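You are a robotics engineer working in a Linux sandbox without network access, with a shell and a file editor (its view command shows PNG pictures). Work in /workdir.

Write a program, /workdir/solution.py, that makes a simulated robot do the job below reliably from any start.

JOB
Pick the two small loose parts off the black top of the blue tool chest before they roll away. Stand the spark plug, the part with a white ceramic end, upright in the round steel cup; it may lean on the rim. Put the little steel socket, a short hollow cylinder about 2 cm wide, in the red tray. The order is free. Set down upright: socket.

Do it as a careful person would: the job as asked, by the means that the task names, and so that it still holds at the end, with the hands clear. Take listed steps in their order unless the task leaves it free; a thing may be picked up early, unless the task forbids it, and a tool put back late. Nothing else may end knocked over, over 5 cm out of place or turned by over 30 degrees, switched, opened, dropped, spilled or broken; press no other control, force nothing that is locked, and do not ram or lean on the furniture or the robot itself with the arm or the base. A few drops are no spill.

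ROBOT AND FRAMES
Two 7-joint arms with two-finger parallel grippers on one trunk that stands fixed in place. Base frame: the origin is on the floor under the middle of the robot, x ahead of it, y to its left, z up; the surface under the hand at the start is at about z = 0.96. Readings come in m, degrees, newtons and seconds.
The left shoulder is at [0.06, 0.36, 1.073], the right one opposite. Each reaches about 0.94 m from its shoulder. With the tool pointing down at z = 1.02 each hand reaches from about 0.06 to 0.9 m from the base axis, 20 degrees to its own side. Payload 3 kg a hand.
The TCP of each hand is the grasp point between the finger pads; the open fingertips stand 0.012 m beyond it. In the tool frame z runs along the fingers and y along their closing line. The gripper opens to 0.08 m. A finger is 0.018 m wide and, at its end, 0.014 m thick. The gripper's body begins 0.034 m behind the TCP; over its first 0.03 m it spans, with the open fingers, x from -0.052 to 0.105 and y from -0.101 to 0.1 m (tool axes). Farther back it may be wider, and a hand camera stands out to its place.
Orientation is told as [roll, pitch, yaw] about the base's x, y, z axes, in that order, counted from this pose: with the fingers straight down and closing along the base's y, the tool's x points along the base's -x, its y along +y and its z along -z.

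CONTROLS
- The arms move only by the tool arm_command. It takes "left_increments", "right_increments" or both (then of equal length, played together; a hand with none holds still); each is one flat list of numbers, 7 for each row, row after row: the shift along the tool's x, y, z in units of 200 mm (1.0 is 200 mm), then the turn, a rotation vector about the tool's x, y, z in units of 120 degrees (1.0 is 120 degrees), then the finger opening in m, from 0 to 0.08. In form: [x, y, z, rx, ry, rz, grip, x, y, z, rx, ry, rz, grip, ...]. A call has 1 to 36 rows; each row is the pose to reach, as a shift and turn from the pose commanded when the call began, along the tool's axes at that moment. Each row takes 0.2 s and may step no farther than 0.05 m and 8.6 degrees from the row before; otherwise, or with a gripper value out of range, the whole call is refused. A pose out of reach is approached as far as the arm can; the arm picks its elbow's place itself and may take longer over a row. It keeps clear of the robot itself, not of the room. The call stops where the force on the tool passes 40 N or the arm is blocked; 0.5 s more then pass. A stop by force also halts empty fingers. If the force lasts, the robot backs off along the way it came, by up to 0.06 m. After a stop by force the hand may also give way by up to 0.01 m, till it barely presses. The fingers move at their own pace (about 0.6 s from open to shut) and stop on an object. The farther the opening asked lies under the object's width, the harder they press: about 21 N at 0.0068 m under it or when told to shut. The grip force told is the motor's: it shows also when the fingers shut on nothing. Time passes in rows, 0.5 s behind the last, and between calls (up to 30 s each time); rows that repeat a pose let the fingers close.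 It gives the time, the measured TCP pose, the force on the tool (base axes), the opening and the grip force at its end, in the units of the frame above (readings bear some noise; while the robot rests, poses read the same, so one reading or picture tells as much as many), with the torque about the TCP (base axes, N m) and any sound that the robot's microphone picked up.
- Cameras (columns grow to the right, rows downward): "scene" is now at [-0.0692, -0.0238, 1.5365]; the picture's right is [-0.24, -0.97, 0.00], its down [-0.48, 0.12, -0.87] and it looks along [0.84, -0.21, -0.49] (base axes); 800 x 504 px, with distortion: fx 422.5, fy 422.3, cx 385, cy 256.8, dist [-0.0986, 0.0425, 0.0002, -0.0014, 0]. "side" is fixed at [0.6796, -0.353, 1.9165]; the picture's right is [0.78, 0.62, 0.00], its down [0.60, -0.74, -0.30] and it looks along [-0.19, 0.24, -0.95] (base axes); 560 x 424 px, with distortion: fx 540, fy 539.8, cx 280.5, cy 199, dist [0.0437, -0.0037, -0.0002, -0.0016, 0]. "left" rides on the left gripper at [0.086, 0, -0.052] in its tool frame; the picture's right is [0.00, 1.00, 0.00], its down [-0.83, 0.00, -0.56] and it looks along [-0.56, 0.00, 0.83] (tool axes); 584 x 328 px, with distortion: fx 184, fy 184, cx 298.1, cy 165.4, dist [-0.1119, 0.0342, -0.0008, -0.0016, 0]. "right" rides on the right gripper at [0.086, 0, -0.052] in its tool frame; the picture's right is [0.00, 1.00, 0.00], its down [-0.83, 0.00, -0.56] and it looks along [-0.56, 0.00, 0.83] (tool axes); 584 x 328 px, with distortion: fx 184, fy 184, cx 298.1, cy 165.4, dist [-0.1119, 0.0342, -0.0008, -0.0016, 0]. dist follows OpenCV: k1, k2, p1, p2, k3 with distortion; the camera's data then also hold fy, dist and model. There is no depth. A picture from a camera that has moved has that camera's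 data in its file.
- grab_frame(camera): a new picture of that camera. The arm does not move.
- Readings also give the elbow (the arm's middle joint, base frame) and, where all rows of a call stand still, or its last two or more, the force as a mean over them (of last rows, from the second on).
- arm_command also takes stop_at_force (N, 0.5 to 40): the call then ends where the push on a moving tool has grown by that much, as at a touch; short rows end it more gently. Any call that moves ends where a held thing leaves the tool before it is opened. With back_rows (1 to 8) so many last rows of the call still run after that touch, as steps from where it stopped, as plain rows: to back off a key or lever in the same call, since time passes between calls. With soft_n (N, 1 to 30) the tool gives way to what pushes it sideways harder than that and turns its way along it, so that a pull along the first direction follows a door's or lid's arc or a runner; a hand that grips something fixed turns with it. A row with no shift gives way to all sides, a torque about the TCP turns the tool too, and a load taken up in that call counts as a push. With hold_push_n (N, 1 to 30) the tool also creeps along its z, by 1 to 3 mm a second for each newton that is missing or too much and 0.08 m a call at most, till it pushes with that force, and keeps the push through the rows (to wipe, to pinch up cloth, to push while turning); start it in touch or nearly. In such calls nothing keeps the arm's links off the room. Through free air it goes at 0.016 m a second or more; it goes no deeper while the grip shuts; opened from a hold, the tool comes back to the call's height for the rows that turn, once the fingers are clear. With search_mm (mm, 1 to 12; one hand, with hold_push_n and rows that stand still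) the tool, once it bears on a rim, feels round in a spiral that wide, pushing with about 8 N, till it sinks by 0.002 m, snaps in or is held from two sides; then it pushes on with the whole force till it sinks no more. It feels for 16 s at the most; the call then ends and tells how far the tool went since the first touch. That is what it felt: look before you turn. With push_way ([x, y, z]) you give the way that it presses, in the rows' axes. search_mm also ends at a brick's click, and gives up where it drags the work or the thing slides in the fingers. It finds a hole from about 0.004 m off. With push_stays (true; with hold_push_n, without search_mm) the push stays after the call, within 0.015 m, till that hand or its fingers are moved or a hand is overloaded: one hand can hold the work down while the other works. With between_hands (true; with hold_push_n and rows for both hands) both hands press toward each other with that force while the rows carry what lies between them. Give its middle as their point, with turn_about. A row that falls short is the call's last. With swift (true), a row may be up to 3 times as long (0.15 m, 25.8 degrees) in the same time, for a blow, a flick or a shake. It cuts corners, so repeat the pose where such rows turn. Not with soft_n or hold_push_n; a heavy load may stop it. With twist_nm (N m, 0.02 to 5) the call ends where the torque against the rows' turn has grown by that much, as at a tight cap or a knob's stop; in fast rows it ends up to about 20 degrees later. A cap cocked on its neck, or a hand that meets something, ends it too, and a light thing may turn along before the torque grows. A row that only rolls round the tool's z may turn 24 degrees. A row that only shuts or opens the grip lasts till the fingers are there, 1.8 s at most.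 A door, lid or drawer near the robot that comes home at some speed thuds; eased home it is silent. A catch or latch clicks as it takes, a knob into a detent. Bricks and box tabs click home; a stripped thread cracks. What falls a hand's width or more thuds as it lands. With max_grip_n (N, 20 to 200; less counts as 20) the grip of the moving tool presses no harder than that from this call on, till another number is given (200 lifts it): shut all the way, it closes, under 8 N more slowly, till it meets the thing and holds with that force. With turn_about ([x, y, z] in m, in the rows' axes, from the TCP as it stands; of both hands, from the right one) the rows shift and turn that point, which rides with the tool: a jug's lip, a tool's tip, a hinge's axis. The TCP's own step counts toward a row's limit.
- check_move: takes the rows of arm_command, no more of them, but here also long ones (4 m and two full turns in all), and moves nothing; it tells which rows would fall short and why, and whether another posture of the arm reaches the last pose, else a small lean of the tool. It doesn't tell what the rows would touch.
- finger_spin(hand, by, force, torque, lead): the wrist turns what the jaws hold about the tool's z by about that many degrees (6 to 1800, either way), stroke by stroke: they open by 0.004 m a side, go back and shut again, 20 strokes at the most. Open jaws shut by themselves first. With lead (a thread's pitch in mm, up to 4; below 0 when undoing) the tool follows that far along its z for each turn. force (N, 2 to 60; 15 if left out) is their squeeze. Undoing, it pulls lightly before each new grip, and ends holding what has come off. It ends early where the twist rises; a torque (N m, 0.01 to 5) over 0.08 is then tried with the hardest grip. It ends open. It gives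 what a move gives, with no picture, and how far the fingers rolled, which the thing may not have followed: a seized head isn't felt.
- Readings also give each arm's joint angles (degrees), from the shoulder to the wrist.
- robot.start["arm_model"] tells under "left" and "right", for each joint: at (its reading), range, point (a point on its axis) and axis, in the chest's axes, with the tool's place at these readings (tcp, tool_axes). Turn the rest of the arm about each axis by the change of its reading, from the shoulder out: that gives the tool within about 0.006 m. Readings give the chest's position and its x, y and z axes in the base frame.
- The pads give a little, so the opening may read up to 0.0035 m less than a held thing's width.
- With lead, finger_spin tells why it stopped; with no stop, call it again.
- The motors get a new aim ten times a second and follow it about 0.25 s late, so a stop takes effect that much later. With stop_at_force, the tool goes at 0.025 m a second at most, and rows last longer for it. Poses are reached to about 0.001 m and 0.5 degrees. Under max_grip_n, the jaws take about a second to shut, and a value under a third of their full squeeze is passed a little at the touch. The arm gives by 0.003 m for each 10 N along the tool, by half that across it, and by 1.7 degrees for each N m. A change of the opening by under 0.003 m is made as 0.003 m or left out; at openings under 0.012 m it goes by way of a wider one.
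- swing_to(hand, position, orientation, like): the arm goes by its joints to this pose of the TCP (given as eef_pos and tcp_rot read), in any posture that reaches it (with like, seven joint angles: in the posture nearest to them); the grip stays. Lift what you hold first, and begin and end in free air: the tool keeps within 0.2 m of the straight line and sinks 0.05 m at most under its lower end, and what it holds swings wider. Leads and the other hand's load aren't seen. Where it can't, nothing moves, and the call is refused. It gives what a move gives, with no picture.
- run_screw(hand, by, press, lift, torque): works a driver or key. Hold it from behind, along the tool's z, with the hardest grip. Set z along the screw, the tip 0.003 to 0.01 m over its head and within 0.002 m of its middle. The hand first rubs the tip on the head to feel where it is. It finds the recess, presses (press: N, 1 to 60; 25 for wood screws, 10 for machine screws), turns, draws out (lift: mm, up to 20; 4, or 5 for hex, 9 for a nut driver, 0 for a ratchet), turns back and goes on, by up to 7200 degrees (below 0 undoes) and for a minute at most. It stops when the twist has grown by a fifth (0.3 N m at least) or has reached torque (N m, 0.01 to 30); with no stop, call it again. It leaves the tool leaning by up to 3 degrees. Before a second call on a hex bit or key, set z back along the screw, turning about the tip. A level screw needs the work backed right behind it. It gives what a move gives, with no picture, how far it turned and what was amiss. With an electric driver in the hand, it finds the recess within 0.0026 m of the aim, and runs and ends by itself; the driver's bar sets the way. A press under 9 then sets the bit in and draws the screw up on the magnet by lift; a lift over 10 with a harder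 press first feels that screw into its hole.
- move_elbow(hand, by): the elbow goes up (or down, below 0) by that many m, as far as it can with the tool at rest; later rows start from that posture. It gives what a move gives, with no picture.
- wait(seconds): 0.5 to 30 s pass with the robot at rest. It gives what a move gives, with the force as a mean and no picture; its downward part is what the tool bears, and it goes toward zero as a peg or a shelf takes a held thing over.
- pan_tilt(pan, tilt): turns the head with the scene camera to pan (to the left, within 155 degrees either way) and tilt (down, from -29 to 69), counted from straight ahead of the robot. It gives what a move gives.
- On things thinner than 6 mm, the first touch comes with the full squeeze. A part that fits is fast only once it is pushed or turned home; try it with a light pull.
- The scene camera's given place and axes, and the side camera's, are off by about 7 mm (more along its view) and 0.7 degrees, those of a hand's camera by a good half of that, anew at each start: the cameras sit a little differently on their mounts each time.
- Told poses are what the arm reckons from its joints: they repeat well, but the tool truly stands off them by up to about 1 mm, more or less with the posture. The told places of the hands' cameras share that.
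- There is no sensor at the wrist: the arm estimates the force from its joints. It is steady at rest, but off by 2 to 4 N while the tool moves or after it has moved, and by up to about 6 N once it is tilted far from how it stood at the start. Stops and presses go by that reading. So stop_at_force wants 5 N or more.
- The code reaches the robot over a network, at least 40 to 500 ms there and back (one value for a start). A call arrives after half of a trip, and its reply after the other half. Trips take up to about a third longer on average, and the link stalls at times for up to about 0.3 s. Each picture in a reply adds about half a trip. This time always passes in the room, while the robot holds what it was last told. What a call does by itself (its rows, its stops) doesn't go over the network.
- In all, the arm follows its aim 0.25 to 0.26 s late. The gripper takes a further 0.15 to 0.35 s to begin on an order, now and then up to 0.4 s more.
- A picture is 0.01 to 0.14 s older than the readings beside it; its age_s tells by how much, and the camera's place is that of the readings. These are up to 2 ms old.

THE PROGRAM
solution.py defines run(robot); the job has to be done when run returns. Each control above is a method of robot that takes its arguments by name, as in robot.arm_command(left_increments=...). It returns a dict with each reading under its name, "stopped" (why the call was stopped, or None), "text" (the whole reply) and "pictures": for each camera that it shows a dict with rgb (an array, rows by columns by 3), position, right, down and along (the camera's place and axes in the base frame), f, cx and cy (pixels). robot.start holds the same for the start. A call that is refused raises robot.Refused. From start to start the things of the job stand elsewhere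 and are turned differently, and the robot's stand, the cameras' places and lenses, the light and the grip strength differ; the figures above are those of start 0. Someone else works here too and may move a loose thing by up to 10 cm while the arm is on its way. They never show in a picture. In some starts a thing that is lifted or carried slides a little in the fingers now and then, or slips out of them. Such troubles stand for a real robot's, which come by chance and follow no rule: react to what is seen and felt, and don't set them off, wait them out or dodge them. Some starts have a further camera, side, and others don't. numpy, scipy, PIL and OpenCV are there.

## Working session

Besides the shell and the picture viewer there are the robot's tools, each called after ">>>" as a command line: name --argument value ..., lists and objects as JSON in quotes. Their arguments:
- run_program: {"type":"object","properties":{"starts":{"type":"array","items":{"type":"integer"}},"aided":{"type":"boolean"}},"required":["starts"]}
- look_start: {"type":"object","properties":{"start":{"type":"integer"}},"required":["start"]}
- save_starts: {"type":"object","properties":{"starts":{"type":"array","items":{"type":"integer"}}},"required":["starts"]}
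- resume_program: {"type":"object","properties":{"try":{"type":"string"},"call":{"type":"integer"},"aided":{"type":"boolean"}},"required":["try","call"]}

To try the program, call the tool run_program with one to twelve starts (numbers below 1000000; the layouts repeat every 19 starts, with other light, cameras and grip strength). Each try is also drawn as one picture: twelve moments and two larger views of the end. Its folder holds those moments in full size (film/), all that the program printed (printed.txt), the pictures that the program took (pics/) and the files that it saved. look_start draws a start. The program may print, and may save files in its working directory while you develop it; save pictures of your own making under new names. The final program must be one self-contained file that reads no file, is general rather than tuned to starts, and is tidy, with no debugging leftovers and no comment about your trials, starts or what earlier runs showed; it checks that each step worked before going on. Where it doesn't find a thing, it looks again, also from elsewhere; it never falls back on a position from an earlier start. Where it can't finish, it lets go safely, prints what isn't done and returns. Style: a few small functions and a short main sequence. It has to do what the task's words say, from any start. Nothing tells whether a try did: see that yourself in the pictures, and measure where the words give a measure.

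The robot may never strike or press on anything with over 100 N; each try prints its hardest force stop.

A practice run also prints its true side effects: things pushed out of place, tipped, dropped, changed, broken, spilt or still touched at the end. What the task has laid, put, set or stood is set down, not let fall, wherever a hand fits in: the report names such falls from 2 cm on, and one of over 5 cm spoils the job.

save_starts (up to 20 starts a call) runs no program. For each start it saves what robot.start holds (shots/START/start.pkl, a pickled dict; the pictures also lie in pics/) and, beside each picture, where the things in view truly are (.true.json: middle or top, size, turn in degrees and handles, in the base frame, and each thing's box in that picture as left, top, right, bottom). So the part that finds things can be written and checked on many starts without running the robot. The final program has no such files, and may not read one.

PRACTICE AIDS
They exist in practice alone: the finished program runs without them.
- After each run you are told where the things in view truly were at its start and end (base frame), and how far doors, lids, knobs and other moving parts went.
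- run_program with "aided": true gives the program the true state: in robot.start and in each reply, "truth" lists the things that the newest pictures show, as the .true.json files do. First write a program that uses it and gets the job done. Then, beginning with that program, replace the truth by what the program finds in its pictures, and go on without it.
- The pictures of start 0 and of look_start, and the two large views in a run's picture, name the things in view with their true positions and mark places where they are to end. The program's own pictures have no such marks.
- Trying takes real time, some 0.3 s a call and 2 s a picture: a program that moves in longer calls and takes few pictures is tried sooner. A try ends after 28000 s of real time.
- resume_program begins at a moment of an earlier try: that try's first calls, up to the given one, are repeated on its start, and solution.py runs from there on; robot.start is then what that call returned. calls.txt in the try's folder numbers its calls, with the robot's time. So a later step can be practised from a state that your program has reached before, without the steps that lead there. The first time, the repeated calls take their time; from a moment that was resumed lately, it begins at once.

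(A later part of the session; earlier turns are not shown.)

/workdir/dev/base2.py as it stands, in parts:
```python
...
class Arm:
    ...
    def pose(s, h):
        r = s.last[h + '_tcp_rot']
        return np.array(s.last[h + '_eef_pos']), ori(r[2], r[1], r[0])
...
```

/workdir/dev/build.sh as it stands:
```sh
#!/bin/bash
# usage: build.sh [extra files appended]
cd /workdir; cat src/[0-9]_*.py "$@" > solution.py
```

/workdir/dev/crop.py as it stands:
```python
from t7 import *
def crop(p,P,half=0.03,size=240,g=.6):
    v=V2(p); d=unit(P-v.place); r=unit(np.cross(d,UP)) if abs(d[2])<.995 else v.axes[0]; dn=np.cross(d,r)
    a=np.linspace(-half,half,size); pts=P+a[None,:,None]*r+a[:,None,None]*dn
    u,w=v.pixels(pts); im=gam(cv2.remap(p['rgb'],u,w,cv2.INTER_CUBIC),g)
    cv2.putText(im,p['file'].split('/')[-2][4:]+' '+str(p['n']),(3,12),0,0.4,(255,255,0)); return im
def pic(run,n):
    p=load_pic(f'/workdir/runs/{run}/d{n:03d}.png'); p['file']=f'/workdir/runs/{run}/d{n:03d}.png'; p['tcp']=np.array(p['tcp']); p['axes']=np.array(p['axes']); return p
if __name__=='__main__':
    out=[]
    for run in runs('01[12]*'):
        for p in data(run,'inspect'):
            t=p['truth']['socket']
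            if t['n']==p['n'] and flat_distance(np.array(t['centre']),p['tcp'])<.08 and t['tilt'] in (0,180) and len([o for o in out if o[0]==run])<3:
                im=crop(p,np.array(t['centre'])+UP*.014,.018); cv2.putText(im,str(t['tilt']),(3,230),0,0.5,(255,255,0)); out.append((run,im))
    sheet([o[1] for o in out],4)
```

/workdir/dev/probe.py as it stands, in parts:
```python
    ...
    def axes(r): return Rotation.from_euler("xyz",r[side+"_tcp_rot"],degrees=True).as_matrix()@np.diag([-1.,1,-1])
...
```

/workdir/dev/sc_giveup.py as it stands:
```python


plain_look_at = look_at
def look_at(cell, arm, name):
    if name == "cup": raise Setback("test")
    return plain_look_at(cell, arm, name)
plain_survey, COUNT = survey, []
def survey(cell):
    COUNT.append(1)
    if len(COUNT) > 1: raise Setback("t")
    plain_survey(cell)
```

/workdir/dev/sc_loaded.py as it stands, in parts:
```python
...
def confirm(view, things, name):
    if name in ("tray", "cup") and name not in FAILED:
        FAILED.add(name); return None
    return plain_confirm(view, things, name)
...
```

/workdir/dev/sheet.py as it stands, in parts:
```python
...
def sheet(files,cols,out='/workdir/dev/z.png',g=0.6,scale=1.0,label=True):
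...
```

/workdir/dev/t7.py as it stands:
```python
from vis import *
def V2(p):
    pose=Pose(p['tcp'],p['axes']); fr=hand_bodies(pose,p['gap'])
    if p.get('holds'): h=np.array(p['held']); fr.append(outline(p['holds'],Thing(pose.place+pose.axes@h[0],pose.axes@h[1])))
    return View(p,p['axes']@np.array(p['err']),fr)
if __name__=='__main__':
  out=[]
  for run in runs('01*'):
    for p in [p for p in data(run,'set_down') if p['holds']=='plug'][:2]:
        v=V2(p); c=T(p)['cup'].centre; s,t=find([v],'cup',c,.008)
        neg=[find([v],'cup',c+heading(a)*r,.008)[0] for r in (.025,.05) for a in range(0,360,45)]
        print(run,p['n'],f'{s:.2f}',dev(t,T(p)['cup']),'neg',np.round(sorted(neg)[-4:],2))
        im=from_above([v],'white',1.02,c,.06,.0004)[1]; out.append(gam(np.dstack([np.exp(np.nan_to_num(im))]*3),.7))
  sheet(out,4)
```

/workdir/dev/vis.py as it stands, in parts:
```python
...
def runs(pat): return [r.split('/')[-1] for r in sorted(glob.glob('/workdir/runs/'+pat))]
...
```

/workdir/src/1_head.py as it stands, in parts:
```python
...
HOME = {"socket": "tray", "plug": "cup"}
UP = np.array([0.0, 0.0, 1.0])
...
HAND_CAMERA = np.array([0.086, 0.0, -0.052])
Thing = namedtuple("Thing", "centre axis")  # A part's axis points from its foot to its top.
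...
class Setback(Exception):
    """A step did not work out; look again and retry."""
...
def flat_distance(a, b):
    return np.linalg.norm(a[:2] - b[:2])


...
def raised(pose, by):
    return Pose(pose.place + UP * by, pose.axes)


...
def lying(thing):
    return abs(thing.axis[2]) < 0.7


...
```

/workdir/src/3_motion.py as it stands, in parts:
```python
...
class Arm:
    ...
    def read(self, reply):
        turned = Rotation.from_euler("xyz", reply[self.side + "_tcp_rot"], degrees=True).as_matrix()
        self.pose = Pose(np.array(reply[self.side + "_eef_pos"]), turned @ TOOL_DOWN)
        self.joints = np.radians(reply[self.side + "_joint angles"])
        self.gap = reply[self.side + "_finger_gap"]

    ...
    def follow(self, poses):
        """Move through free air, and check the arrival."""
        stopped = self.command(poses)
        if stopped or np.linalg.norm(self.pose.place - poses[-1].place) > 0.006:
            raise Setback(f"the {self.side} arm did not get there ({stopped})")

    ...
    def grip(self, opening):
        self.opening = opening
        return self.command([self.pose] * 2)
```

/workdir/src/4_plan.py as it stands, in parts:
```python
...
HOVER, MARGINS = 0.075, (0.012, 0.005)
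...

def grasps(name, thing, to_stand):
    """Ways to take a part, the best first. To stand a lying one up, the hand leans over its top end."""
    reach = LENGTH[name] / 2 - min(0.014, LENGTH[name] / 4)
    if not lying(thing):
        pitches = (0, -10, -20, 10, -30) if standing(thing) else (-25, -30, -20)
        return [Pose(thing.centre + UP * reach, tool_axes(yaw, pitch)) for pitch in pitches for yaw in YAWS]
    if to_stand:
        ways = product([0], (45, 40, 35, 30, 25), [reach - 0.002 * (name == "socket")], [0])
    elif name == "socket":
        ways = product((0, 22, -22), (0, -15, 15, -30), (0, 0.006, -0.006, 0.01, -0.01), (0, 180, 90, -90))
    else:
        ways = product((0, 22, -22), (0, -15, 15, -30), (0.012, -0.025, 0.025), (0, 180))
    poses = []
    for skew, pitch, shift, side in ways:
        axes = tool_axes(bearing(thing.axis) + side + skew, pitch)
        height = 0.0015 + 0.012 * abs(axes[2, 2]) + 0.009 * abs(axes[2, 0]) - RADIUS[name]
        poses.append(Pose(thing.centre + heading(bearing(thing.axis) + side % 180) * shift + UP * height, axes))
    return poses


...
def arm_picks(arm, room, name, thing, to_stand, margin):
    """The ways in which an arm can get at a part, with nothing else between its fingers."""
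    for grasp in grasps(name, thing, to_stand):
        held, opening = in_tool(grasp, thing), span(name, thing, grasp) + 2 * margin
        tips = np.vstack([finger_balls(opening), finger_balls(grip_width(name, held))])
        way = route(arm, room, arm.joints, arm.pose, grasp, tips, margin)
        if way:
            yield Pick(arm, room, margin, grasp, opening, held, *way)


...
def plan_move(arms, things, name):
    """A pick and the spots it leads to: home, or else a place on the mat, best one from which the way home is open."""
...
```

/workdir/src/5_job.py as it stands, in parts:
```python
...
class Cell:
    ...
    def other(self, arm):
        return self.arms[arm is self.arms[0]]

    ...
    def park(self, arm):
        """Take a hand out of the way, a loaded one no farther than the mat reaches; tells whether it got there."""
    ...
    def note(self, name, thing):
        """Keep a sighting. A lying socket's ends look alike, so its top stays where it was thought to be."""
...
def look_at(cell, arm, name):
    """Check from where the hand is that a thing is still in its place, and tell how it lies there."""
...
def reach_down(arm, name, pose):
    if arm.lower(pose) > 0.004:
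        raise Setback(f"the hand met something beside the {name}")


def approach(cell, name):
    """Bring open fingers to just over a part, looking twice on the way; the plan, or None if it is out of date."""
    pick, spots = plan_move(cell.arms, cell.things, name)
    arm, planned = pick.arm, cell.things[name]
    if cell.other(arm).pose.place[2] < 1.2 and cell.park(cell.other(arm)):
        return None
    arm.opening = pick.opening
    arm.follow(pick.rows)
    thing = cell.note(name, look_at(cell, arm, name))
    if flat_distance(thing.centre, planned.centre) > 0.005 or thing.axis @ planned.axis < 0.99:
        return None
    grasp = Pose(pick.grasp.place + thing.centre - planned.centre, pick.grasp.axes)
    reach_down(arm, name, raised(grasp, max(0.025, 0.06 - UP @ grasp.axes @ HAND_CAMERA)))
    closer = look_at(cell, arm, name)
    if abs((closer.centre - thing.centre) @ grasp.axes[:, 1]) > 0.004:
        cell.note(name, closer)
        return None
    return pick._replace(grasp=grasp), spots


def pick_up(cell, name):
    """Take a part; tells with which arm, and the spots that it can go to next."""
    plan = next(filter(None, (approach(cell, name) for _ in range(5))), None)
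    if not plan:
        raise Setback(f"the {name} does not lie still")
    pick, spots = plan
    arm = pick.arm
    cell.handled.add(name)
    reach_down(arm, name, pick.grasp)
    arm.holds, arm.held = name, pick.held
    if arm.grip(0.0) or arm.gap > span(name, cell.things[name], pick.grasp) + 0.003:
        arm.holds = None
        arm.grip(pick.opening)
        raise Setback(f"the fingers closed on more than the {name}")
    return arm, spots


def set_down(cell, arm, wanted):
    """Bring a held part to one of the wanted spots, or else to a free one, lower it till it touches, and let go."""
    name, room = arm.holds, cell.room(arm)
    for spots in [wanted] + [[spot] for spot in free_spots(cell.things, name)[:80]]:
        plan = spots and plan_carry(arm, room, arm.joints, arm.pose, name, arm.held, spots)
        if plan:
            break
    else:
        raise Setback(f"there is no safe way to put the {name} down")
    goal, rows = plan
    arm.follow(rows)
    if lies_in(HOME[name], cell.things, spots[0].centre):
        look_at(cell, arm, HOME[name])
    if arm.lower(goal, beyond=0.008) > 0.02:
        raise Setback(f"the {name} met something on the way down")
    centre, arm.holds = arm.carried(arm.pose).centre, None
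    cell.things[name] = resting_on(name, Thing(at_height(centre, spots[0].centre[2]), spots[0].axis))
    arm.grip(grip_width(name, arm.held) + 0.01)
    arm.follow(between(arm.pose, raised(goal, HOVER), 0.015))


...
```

>>> run_program --starts '[65,66,68,76]' --aided true

```text
start 65: the program ran to its end; ended at 299 s after 134 calls; force stops 0; side effects: none; picture: runs/025_start65/film.png
truly, at the start (base frame, m): spark plug middle [0.619, -0.3, 0.969], turned 90.0 degrees; steel cup middle [0.434, -0.15, 0.99], turned 51.0 degrees; three-eighths drive socket middle [0.519, -0.117, 0.974], turned -108.0 degrees; red tray middle [0.694, 0.05, 0.971], turned -172.0 degrees; sanding block middle [0.758, -0.07, 0.971], turned 90.0 degrees; top tool chest drawer middle [0.519, -0.1, 0.872], slid to 0.0 (shut 0.0, open 0.375)
truly, at the end (base frame, m): spark plug middle [0.448, -0.227, 1.005], turned -157.0 degrees; steel cup middle [0.446, -0.225, 0.99], turned 51.0 degrees; three-eighths drive socket middle [0.691, 0.048, 0.978], turned -148.0 degrees; red tray middle [0.694, 0.051, 0.971], turned -172.0 degrees
truly, parts that move: top tool chest drawer slides from 0 (shut) to 375 (open) mm: 0 at the start, 0 to 0 on the way, 0 at the end; second tool chest drawer slides from 0 (shut) to 375 (open) mm: 0 at the start, 0 to 0 on the way, 0 at the end; third tool chest drawer slides from 0 (shut) to 375 (open) mm: 0 at the start, 0 to 0 on the way, 0 at the end; fourth tool chest drawer slides from 0 (shut) to 375 (open) mm: 0 at the start, 0 to 0 on the way, 0 at the end
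Looking again: the socket is not in the fingers
Looking again: the plug is not in the fingers
The plug stands in the cup and the socket in the tray.

start 66: the program ran to its end; ended at 188 s after 88 calls; force stops 0; side effects: none; picture: runs/025_start66/film.png
truly, at the start (base frame, m): spark plug middle [0.669, -0.3, 0.969], turned 90.0 degrees; steel cup middle [0.546, -0.16, 0.99], turned 33.0 degrees; three-eighths drive socket middle [0.747, -0.019, 0.974], turned 57.0 degrees; red tray middle [0.538, 0.145, 0.971], turned 111.0 degrees; top tool chest drawer middle [0.569, -0.1, 0.872], slid to 0.0 (shut 0.0, open 0.375); sanding block middle [0.808, -0.07, 0.971], turned 90.0 degrees
truly, at the end (base frame, m): spark plug middle [0.546, -0.161, 1.005], turned 128.0 degrees; steel cup middle [0.546, -0.16, 0.99], turned 33.0 degrees; three-eighths drive socket middle [0.54, 0.145, 0.978], turned 60.0 degrees; red tray middle [0.538, 0.145, 0.971], turned 111.0 degrees
truly, parts that move: top tool chest drawer slides from 0 (shut) to 375 (open) mm: 0 at the start, 0 to 0 on the way, 0 at the end; second tool chest drawer slides from 0 (shut) to 375 (open) mm: 0 at the start, 0 to 0 on the way, 0 at the end; third tool chest drawer slides from 0 (shut) to 375 (open) mm: 0 at the start, 0 to 0 on the way, 0 at the end; fourth tool chest drawer slides from 0 (shut) to 375 (open) mm: 0 at the start, 0 to 0 on the way, 0 at the end
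Looking again: the plug is not in the fingers
The plug stands in the cup and the socket in the tray.

start 68: the program ran to its end; ended at 353 s after 158 calls; force stops 0; side effects: none; picture: runs/025_start68/film.png
truly, at the start (base frame, m): spark plug middle [0.669, -0.3, 0.969], turned 90.0 degrees; steel cup middle [0.603, -0.165, 0.99], turned 30.0 degrees; three-eighths drive socket middle [0.803, -0.192, 0.974], turned 87.0 degrees; red tray middle [0.544, 0.133, 0.971], turned -83.0 degrees
truly, at the end (base frame, m): spark plug middle [0.601, -0.168, 1.005], turned -51.0 degrees; steel cup middle [0.603, -0.165, 0.99], turned 30.0 degrees; three-eighths drive socket middle [0.511, 0.132, 0.978], turned -84.0 degrees; red tray middle [0.517, 0.133, 0.971], turned -95.0 degrees
truly, parts that move: top tool chest drawer slides from 0 (shut) to 375 (open) mm: 0 at the start, 0 to 0 on the way, 0 at the end; second tool chest drawer slides from 0 (shut) to 375 (open) mm: 0 at the start, 0 to 0 on the way, 0 at the end; third tool chest drawer slides from 0 (shut) to 375 (open) mm: 0 at the start, 0 to 0 on the way, 0 at the end; fourth tool chest drawer slides from 0 (shut) to 375 (open) mm: 0 at the start, 0 to 0 on the way, 0 at the end
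Looking again: the socket is not in the fingers
Looking again: the plug is not in the fingers
Looking again: the socket is not in the fingers
The plug stands in the cup and the socket in the tray.

start 76: the program ran to its end; ended at 241 s after 101 calls; force stops 0; side effects: none; picture: runs/025_start76/film.png
truly, at the start (base frame, m): spark plug middle [0.619, -0.35, 0.969], turned 90.0 degrees; steel cup middle [0.749, -0.225, 0.99], turned 73.0 degrees; three-eighths drive socket middle [0.408, -0.209, 0.974], turned -17.0 degrees; red tray middle [0.603, 0.116, 0.971], turned 169.0 degrees; top tool chest drawer middle [0.519, -0.15, 0.872], slid to 0.0 (shut 0.0, open 0.375); sanding block middle [0.758, -0.12, 0.971], turned 90.0 degrees
truly, at the end (base frame, m): spark plug middle [0.748, -0.224, 1.005], turned -100.0 degrees; steel cup middle [0.749, -0.225, 0.99], turned 73.0 degrees; three-eighths drive socket middle [0.604, 0.12, 0.978], turned -5.0 degrees; red tray middle [0.603, 0.116, 0.971], turned 169.0 degrees; cam bearing cap middle [0.435, 0.58, 0.891], turned 89.0 degrees; cam bearing cap middle [0.49, 0.58, 0.891], turned 103.0 degrees; cam bearing cap middle [0.38, 0.58, 0.891], turned 75.0 degrees; cam bearing cap middle [0.545, 0.58, 0.891], turned 87.0 degrees
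truly, parts that move: top tool chest drawer slides from 0 (shut) to 375 (open) mm: 0 at the start, 0 to 0 on the way, 0 at the end; second tool chest drawer slides from 0 (shut) to 375 (open) mm: 0 at the start, 0 to 0 on the way, 0 at the end; third tool chest drawer slides from 0 (shut) to 375 (open) mm: 0 at the start, 0 to 0 on the way, 0 at the end; fourth tool chest drawer slides from 0 (shut) to 375 (open) mm: 0 at the start, 0 to 0 on the way, 0 at the end
Looking again: the plug is not in the fingers
The plug stands in the cup and the socket in the tray.
```

```bash
cd /workdir && cat > dev/moves.py <<'E'
import json,glob,sys
for r in sys.argv[1:]:
    last={}
    for f in sorted(glob.glob(f'/workdir/runs/{r}/d[0-9]*.json')):
        j=json.load(open(f))
        for k in ('tray','cup','block'):
            t=j['truth'].get(k)
            if t and k in last and (max(abs(a-b) for a,b in zip(t['centre'],last[k][0]))>.0015): print(r,k,'between calls',last[k][2],j['n'],last[k][:2],'->',t['centre'],t['yaw'])
            if t: last[k]=(t['centre'],t['yaw'],t['n'])
E
python dev/moves.py 025_start68 025_start65; grep -v "^  [0-9]* held" runs/025_start68/log.txt | sed 's/; plug.*//' | cut -c1-150
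```

```text
025_start68 tray between calls 85 92 ([0.543, 0.133, 0.971], -84.0) -> [0.517, 0.134, 0.971] -95.0
025_start65 cup between calls 20 23 ([0.434, -0.15, 0.99], 51.0) -> [0.447, -0.223, 0.99] 51.0
025_start65 cup between calls 25 32 ([0.447, -0.223, 0.99], 51.0) -> [0.446, -0.225, 0.99] 51.0
21 37.1 survey socket [0.802, -0.193, 0.974] [0.0, 0.0, 1.0] true [0.803, -0.192, 0.974] tilt 0
21 37.1 plan_move socket right at [0.802, -0.193, 0.981] open 0.042 yaw 0 tilt 0 to [0.543, 0.134, 0.964] [0.0, 0.0, 1.0] cpu 0.1
27 52.5 pick_up  cpu 0.2
28 56.4 set_down RAISED Setback('the socket is not in the fingers')
48 93.7 survey socket [0.614, 0.107, 0.969] [0.2, 1.0, 0.0] true [0.616, 0.107, 0.968] tilt 90
48 93.7 plan_move plug right at [0.695, -0.3, 0.976] open 0.041 yaw 0 tilt 30 to [0.602, -0.165, 0.964] [0.0, 0.0, 1.0] cpu 0.4
54 107.9 pick_up  cpu 0.5
78 151.2 survey socket [0.613, 0.106, 0.969] [0.2, 1.0, 0.0] true [0.616, 0.107, 0.968] tilt 90
  step 4.55
81 161.3 inspect socket [0.615, 0.107, 0.969] [0.2, 1.0, 0.0] true [0.616, 0.107, 0.968] tilt 90; cpu 0.1
81 161.3 plan_move socket left at [0.625, 0.105, 0.973] open 0.052 yaw 169 tilt 0 to [0.664, 0.099, 0.96] [0.0, 1.0, 0.0] cpu 1.6
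87 177.7 pick_up  cpu 1.7
88 179.8 set_down RAISED Setback('the socket is not in the fingers')
108 218.3 survey socket [0.613, 0.084, 0.969] [-0.2, 1.0, 0.0] true [0.617, 0.084, 0.969] tilt 90
111 228.5 inspect plug [0.713, -0.236, 0.969] [0.9, 0.3, 0.0] true [0.713, -0.235, 0.969] tilt 90; cpu 0.1
111 228.5 plan_move plug right at [0.724, -0.232, 0.973] open 0.028 yaw 20 tilt 0 to [0.704, -0.262, 0.96] [0.7, 0.7, 0.0] cpu 4.1
117 245.6 pick_up  cpu 4.3
121 258.1 set_down  cpu 0.0
124 265.1 inspect plug [0.701, -0.265, 0.969] [0.7, 0.7, 0.0] true [0.702, -0.264, 0.969] tilt 90; cpu 0.1
124 265.1 plan_move plug right at [0.721, -0.246, 0.976] open 0.042 yaw 43 tilt 30 to [0.602, -0.166, 0.964] [0.0, 0.0, 1.0] cpu 0.4
130 278.0 pick_up  cpu 0.6
135 292.5 set_down  cpu 0.4
138 300.9 inspect plug [0.602, -0.169, 1.005] [0.0, 0.0, 1.0] true [0.601, -0.168, 1.005] tilt 0; cpu 0.1
  step 1.94
141 309.7 inspect socket [0.616, 0.084, 0.969] [-0.2, 1.0, 0.0] true [0.617, 0.084, 0.969] tilt 90; cpu 0.1
141 309.7 plan_move socket left at [0.615, 0.089, 0.976] open 0.028 yaw 99 tilt 35 to [0.517, 0.135, 0.964] [0.0, 0.0, 1.0] cpu 0.5
147 323.8 pick_up  cpu 0.6
152 339.3 set_down  cpu 0.3
  hole 0.98 tilt 0
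155 345.9 inspect socket [0.512, 0.132, 0.978] [0.0, 0.0, 1.0] true [0.511, 0.132, 0.978] tilt 0; cpu 0.1
158 353.3 inspect plug [0.603, -0.169, 1.005] [0.0, 0.0, 1.0] true [0.601, -0.168, 1.005] tilt 0; cpu 0.1
```

```bash
cd /workdir && sed -n 82,90p runs/025_start68/spy.txt | cut -c1-250; grep -E "^(48|78|8[0-9]) .*(tray|socket)" runs/025_start68/find.txt | cut -c1-110; sed -n 22,29p runs/025_start65/spy.txt | cut -c1-215; cd dev; python - <<'E'
from crop import *
out=[]
for n in (80,83,85):
    p=pic('025_start68',n); out.append(crop(p,np.array([.61,.107,.97]),.05,330))
sheet(out,3)
E
```

```text
82 169.5 arm_command left 29 [0.624, 0.1048, 1.0482] [-0.2, 0.0, 168.8] [-0.1, -0.7, -0.4] [23.5, 13.3, 0.9, 104.5, -0.5, 62.2, -166.5] 0.052  
83 grab_frame left
84 173.7 arm_command left 17 [0.6283, 0.1022, 0.9985] [0.3, -0.1, 168.3] [-0.6, -0.8, 0.0] [22.9, 17.0, 1.5, 106.8, -0.2, 56.2, -167.2] 0.052  
85 grab_frame left
86 176.3 arm_command left 9 [0.6283, 0.1021, 0.9736] [-0.2, -0.1, 168.9] [-0.6, -0.4, 0.6] [23.1, 18.8, 1.5, 108.1, -0.9, 53.3, -166.1] 0.052  
87 177.7 arm_command left 2 [0.6284, 0.1022, 0.9737] [-0.2, -0.1, 168.9] [-0.6, -0.4, 0.5] [23.1, 18.8, 1.5, 108.1, -0.9, 53.3, -166.1] 0.0272  
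88 179.8 arm_command left 8 [0.6734, 0.0984, 1.0479] [-0.1, 0.3, 179.8] [-0.6, -0.9, 0.1] [24.9, 21.7, -2.1, 92.4, 0.6, 65.6, -157.4] 0.0 stopped in row 8 (left hand): the held thing left the tool; the commanded pose is now the  
89 181.0 arm_command right 3 [0.4497, -0.3904, 1.2802] [-0.3, -0.1, 0.3] [1.1, -0.9, 1.5] [-3.7, -28.5, -0.4, 116.3, -0.4, 92.0, -4.4] 0.0796  
90 187.2 arm_command left 28 [0.4497, 0.3903, 1.2799] [0.0, -0.2, -0.1] [-0.9, -0.3, -0.4] [5.5, -28.9, -7.2, 116.4, -3.4, 92.0, -0.9] 0.0  
48 8v tray r0.33 0.96 [0.542, 0.134] 96 ('err', [-0.9, 0.6], 'tilt', 0)
48 8v lying socket r0.33 0.96 [0.614, 0.107] 79 ('err', [-2.1, -0.3], 'tilt', 90)
48 8v standing socket r0.33 0.52 [0.6, 0.11] 0 ('err', [-16.2, 3.3], 'tilt', 90)
78 8v tray r0.33 0.96 [0.542, 0.134] 96 ('err', [-1.3, 0.7], 'tilt', 0)
78 8v lying socket r0.33 0.96 [0.613, 0.106] 78 ('err', [-2.6, -1.2], 'tilt', 90)
78 8v standing socket r0.33 0.54 [0.608, 0.105] 0 ('err', [-8.0, -1.6], 'tilt', 90)
81 1v lying socket r0.03 0.95 [0.615, 0.107] 79 ('err', [-1.3, -0.3], 'tilt', 90)
81 1v standing socket r0.03 0.48 [0.61, 0.11] 0 ('err', [-5.7, 3.0], 'tilt', 90)
83 1v lying socket r0.01 0.98 [0.619, 0.104] 80 ('err', [2.6, -2.9], 'tilt', 90)
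85 1v lying socket r0.01 0.97 [0.62, 0.104] 76 ('err', [4.2, -3.4], 'tilt', 90)
22 44.7 arm_command right 16 [0.5209, -0.1162, 1.0561] [-0.2, -0.2, -14.9] [-0.9, -1.4, -0.3] [6.0, -3.8, 21.6, 125.1, 1.4, 58.5, 41.7] 0.0429  
23 grab_frame right
24 49.1 arm_command right 17 [0.5209, -0.1173, 1.0053] [0.3, -0.1, -14.8] [0.4, -1.1, -0.6] [6.1, -0.2, 21.6, 129.1, 0.3, 50.8, 42.4] 0.0429  
25 grab_frame right
26 51.7 arm_command right 9 [0.5206, -0.1184, 0.9817] [0.0, 0.2, -15.2] [-0.1, -0.3, 0.6] [6.2, 2.1, 21.5, 130.3, -0.9, 48.0, 43.5] 0.0429  
27 53.2 arm_command right 2 [0.5208, -0.1178, 0.9817] [-0.1, 0.2, -15.2] [0.4, -0.9, 0.8] [6.2, 2.1, 21.6, 130.2, -0.9, 48.0, 43.6] 0.0195  
28 54.6 arm_command right 15 [0.5229, -0.1153, 1.0507] [-0.1, 0.2, -15.2] [1.0, -0.5, 0.7] [6.3, -2.9, 21.3, 124.9, 1.4, 58.0, 42.1] 0.0 stopped in row 5 (right hand): the held thing left the tool; the commanded pos
29 58.5 arm_command right 16 [0.4499, -0.3896, 1.2796] [-0.1, 0.1, 0.0] [0.1, -0.5, 0.4] [-1.4, -28.4, -2.1, 116.3, -1.1, 92.2, -3.3] 0.0  
```

View /workdir/dev/z.png

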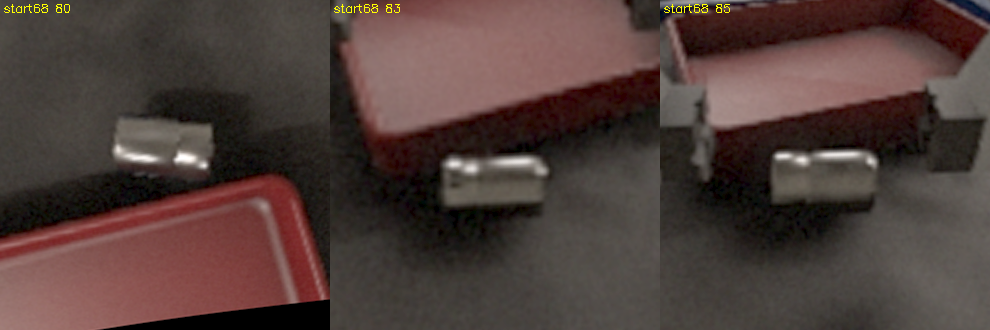

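```bash
cd /workdir/dev && cat > t18.py <<'E'
from crop import *
import collections
E=collections.defaultdict(list)
for run in runs('01[3-9]*')+runs('02*'):
    prev=-9
    for f in sorted(glob.glob(f'/workdir/runs/{run}/d[0-9]*.json')):
        j=json.load(open(f))
        if j['tag']!='pick_up' or 'err' not in j: continue
        B={k:Thing(np.array(v[0]),np.array(v[1])) for k,v in j['belief'].items()}; tcp=np.array(j['tcp'])
        name=min((n for n in HOME if n in B),key=lambda n:flat_distance(B[n].centre,tcp))
        if tcp[2]-B[name].centre[2]<.07 or j['truth'][name]['n']!=j['n']: continue
        t=np.array(j['truth'][name]['centre'])
        if flat_distance(t,B[name].centre)>.01: continue
        p=pic(run,j['n']); s=confirm(V2(p),B,name)
        if not s: continue
        y=p['axes'][:,1]; x=np.cross(y,UP)
        E[name,lying(B[name])].append([((q.centre-t)@a)*1e3 for q in (B[name],s) for a in (x,y)])
for k,v in E.items():
    v=np.array(v); print(k,len(v),'plan x,y | hover x,y  mean',v.mean(0).round(1),'rms',np.sqrt((v**2).mean(0)).round(1),'max',abs(v).max(0).round(1))
E
OMP_NUM_THREADS=1 python t18.py; cat t6.py
```

```text
('socket', np.False_) 70 plan x,y | hover x,y  mean [-0.1 -0.3  0.  -0.3] rms [0.9 1.1 0.9 0.9] max [2.6 3.2 2.8 2.3]
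('plug', np.True_) 80 plan x,y | hover x,y  mean [-0.3  0.1  0.7  0.1] rms [2.  0.9 2.5 0.9] max [7.4 2.3 5.2 2.2]
('socket', np.True_) 34 plan x,y | hover x,y  mean [0.2 0.1 0.  0.3] rms [1.  0.9 1.7 1.3] max [3.  2.  3.9 3.1]
('plug', np.False_) 2 plan x,y | hover x,y  mean [-0.2 -0.3 -0.4 -0. ] rms [0.5 0.6 4.4 0.5] max [0.7 0.9 4.7 0.5]
from offline import *
import multiprocessing as mp
def case(k):
    rng=np.random.default_rng(k); i=k%19; th=things_of(i); arms=arms_of(i); mode=sys.argv[1]; name='plug' if mode=='plug' else 'socket'
    c=th['chest'].centre
    if name=='plug': th['socket']=Thing(th['tray'].centre*[1,1,0]+[0,0,.978],UP)
    tree=cKDTree(np.vstack([outline(n,t) for n,t in th.items() if n!=name])[:,:2])
    while True:
        xy=c[:2]+rng.uniform(-1,1,2)*[.215,.325]; ax={'inv':-UP,'up':UP}.get(mode,heading(rng.uniform(0,360)))
        fl=MAT
        if mode=='tray': xy=th['tray'].centre[:2]+rng.uniform(-1,1,2)*.05
        if mode=='inv' and k%2: xy=th['tray'].centre[:2]
        fl=MAT+FLOOR*lies_in('tray',th,np.r_[xy,0])
        if mode=='tray' and fl==MAT: continue
        t=resting_on(name,Thing(np.r_[xy,fl],ax))
        if mode=='wall':
            if np.abs((outline(name,t)-c)[:,:2]/[.222,.332]).max()<1 and .001<tree.query(outline(name,t)[:,:2])[0].min()<.006 and not lies_in('cup',th,t.centre) and flat_distance(t.centre,th['block'].centre)>.03 and fl==MAT: break
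            continue
        if tree.query(outline(name,t)[:,:2])[0].min()>(.012 if mode=='up' else .003) and not lies_in('cup',th,t.centre): break
    th[name]=t
    d=tree.query(outline(name,t)[:,:2])[0].min()
    who=[n for n,o in th.items() if n!=name and cKDTree(outline(n,o)[:,:2]).query(outline(name,t)[:,:2])[0].min()<.02]
    return f"{k} L{i} {(xy-c[:2]).round(2)} b{bearing(ax):.0f} near {d*1e3:.0f} {who} "+trial(arms,th,name)
if __name__=='__main__':
    with mp.Pool(2) as P:
        res=list(P.imap(case,range(int(sys.argv[2]))))
    ts=np.array([float(r.split()[-1][:-1]) for r in res])
    print('direct',sum('RELAY' not in r and 'NONE' not in r for r in res),'relay',sum('RELAY' in r for r in res),'none',sum('NONE' in r for r in res),'time',np.percentile(ts,[50,90,100]))
    for r,t in zip(res,ts):
        if 'NONE' in r or t>15 or len(sys.argv)>3: print(r)
```

```bash
cd /workdir && python - <<'E'
p='src/5_job.py'; s=open(p).read()
old=s[s.index("def approach(cell, name):"):s.index("def set_down(")]
new='''def approach(cell, name):
    """Bring open fingers to just over a part, looking twice on the way; the plan, or None if it is out of date."""
    pick, spots = plan_move(cell.arms, cell.things, name)
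    arm, grasp, planned = pick.arm, pick.grasp, cell.things[name]
    if cell.other(arm).pose.place[2] < 1.2 and cell.park(cell.other(arm)):
        return None
    arm.opening = pick.opening
    arm.follow(pick.rows)
    seen = cell.note(name, look_at(cell, arm, name))
    if flat_distance(seen.centre, planned.centre) > 0.005 or seen.axis @ planned.axis < 0.99:
        return None
    reach_down(arm, name, raised(grasp, max(0.025, 0.06 - UP @ grasp.axes @ HAND_CAMERA)))
    seen = look_at(cell, arm, name)
    if abs((seen.centre - planned.centre) @ grasp.axes[:, 1]) > 0.004:
        cell.note(name, seen)
        return None
    return pick, spots


def pick_up(cell, name):
    """Take a part; tells with which arm, and the spots that it can go to next."""
    plan = next(filter(None, (approach(cell, name) for _ in range(5))), None)
    if not plan:
        raise Setback(f"the {name} does not lie still")
    pick, spots = plan
    arm, width = pick.arm, pick.opening - 2 * pick.margin
    cell.handled.add(name)
    reach_down(arm, name, pick.grasp)
    arm.holds, arm.held = name, pick.held
    if arm.grip(0.0) or arm.gap > width + 0.003:
        arm.holds = None
        arm.grip(pick.opening)
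        raise Setback(f"the fingers closed on more than the {name}")
    return arm, spots


'''
s=s.replace(old,new); open(p,'w').write(s)
E
nproc; cd dev; export OMP_NUM_THREADS=1; time python t6.py wall 95 | cut -c1-100
```

```text
2
direct 8 relay 74 none 13 time [2.6 4.9 9.2]
4 L4 [0.14 0.09] b3 near 3 ['block'] socket NONE 1.7s
14 L14 [ 0.2  -0.13] b167 near 5 ['chest'] socket NONE 1.7s
24 L5 [0.16 0.09] b123 near 4 ['block'] socket NONE 1.9s
38 L0 [0.2  0.02] b128 near 6 ['chest', 'block'] socket NONE 1.8s
42 L4 [-0.06  0.31] b-38 near 4 ['chest', 'tray'] socket NONE 1.8s
46 L8 [0.19 0.08] b-35 near 6 ['block'] socket NONE 1.7s
55 L17 [0.21 0.22] b-65 near 3 ['chest'] socket NONE 1.6s
56 L18 [0.1  0.03] b85 near 5 ['block'] socket NONE 1.8s
65 L8 [0.15 0.08] b174 near 1 ['tray', 'block'] socket NONE 1.8s
74 L17 [ 0.2  -0.31] b75 near 3 ['chest'] socket NONE 1.6s
77 L1 [0.21 0.13] b58 near 3 ['chest'] socket NONE 1.7s
79 L3 [-0.19 -0.  ] b-11 near 5 ['chest', 'cup'] socket NONE 1.9s
81 L5 [ 0.14 -0.03] b-2 near 2 ['cup', 'block'] socket NONE 1.8s
real	2m24.075s
user	4m41.412s
sys	0m0.965s
```

```bash
cd /workdir/dev; export OMP_NUM_THREADS=1; sed -i 's/(0, 0.006, -0.006, 0.01, -0.01)/(0, 0.004, -0.004, 0.008, -0.008)/' ../src/4_plan.py; python t6.py wall 95 | head -1;  sed -i 's/(0, 0.004, -0.004, 0.008, -0.008)/(0, 0.006, -0.006)/' ../src/4_plan.py; python t6.py wall 95 | head -1
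```

```text
direct 8 relay 71 none 16 time [2.4  4.52 9.2 ]
direct 8 relay 70 none 17 time [1.9  3.36 6.4 ]
```

```bash
cd /workdir && python - <<'E'
p='src/4_plan.py'; s=open(p).read()
s=s.replace('''def grasps(name, thing, to_stand):
    """Ways to take a part, the best first. To stand a lying one up, the hand leans over its top end."""''','''def grasps(name, thing, to_stand, cramped):
    """Ways to take a part, the best first. To stand a lying one up, the hand leans over its top end."""''')
s=s.replace('''        ways = product((0, 22, -22), (0, -15, 15, -30), (0, 0.006, -0.006), (0, 180, 90, -90))
''','''        shifts = (0, 0.006, -0.006, 0.01, -0.01) if cramped else (0, 0.006, -0.006)
        ways = product((0, 22, -22), (0, -15, 15, -30), shifts, (0, 180, 90, -90))
''')
s=s.replace("for grasp in grasps(name, thing, to_stand):","for grasp in grasps(name, thing, to_stand, cramped=margin < MARGINS[0]):")
open(p,'w').write(s)
E
dev/build.sh dev/spy.py dev/sc_giveup.py
```

```text
(no output)
```

>>> run_program --starts '[80]' --aided true

```text
start 80: the program ran to its end; ended at 114 s after 48 calls; force stops 0; side effects: none; picture: runs/026_start80/film.png
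truly, at the start (base frame, m): spark plug middle [0.669, -0.3, 0.969], turned 90.0 degrees; steel cup middle [0.619, -0.182, 0.99], turned 55.0 degrees; three-eighths drive socket middle [0.509, -0.241, 0.974], turned 39.0 degrees; red tray middle [0.646, 0.145, 0.971], turned -144.0 degrees; sanding block middle [0.808, -0.07, 0.971], turned 90.0 degrees; top tool chest drawer middle [0.569, -0.1, 0.872], slid to 0.0 (shut 0.0, open 0.375)
truly, at the end (base frame, m): spark plug middle [0.665, -0.3, 0.969], turned 90.0 degrees; steel cup middle [0.619, -0.182, 0.99], turned 55.0 degrees; three-eighths drive socket middle [0.645, 0.145, 0.978], turned 40.0 degrees; red tray middle [0.646, 0.145, 0.971], turned -144.0 degrees
truly, parts that move: top tool chest drawer slides from 0 (shut) to 375 (open) mm: 0 at the start, 0 to 0 on the way, 0 at the end; second tool chest drawer slides from 0 (shut) to 375 (open) mm: 0 at the start, 0 to 0 on the way, 0 at the end; third tool chest drawer slides from 0 (shut) to 375 (open) mm: 0 at the start, 0 to 0 on the way, 0 at the end; fourth tool chest drawer slides from 0 (shut) to 375 (open) mm: 0 at the start, 0 to 0 on the way, 0 at the end
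Looking again: test
Looking again: t
Looking again: t
Looking again: t
Looking again: t
Looking again: t
Looking again: t
Looking again: t
Looking again: t
Looking again: t
Looking again: t
Looking again: t
Not done: the plug was not seen to stand in the cup.
```

```bash
cd /workdir && dev/build.sh && grep -nE "open\(|truth|import (os|json|pickle|time)|imwrite|imread" solution.py; awk 'length>120{print FNR": "length}' solution.py; tail -16 solution.py; md5sum solution.py; cp solution.py old/solution_v1.py
```

```text
def run(robot):
    cell, order = Cell(robot), ["socket", "plug"]
    for _ in range(12):
        try:
            survey(cell)
            for name in order:
                bring_home(cell, name)
            if inspect(cell, order[0]):
                print("The plug stands in the cup and the socket in the tray.")
                return
        except (Setback, robot.Refused) as trouble:
            print("Looking again:", trouble)
            order = sorted(order[::-1], key=lambda name: not cell.holder(name))
    give_up(cell)
58b07da0d7d1a9ed15eace051ee437d9  solution.py
```

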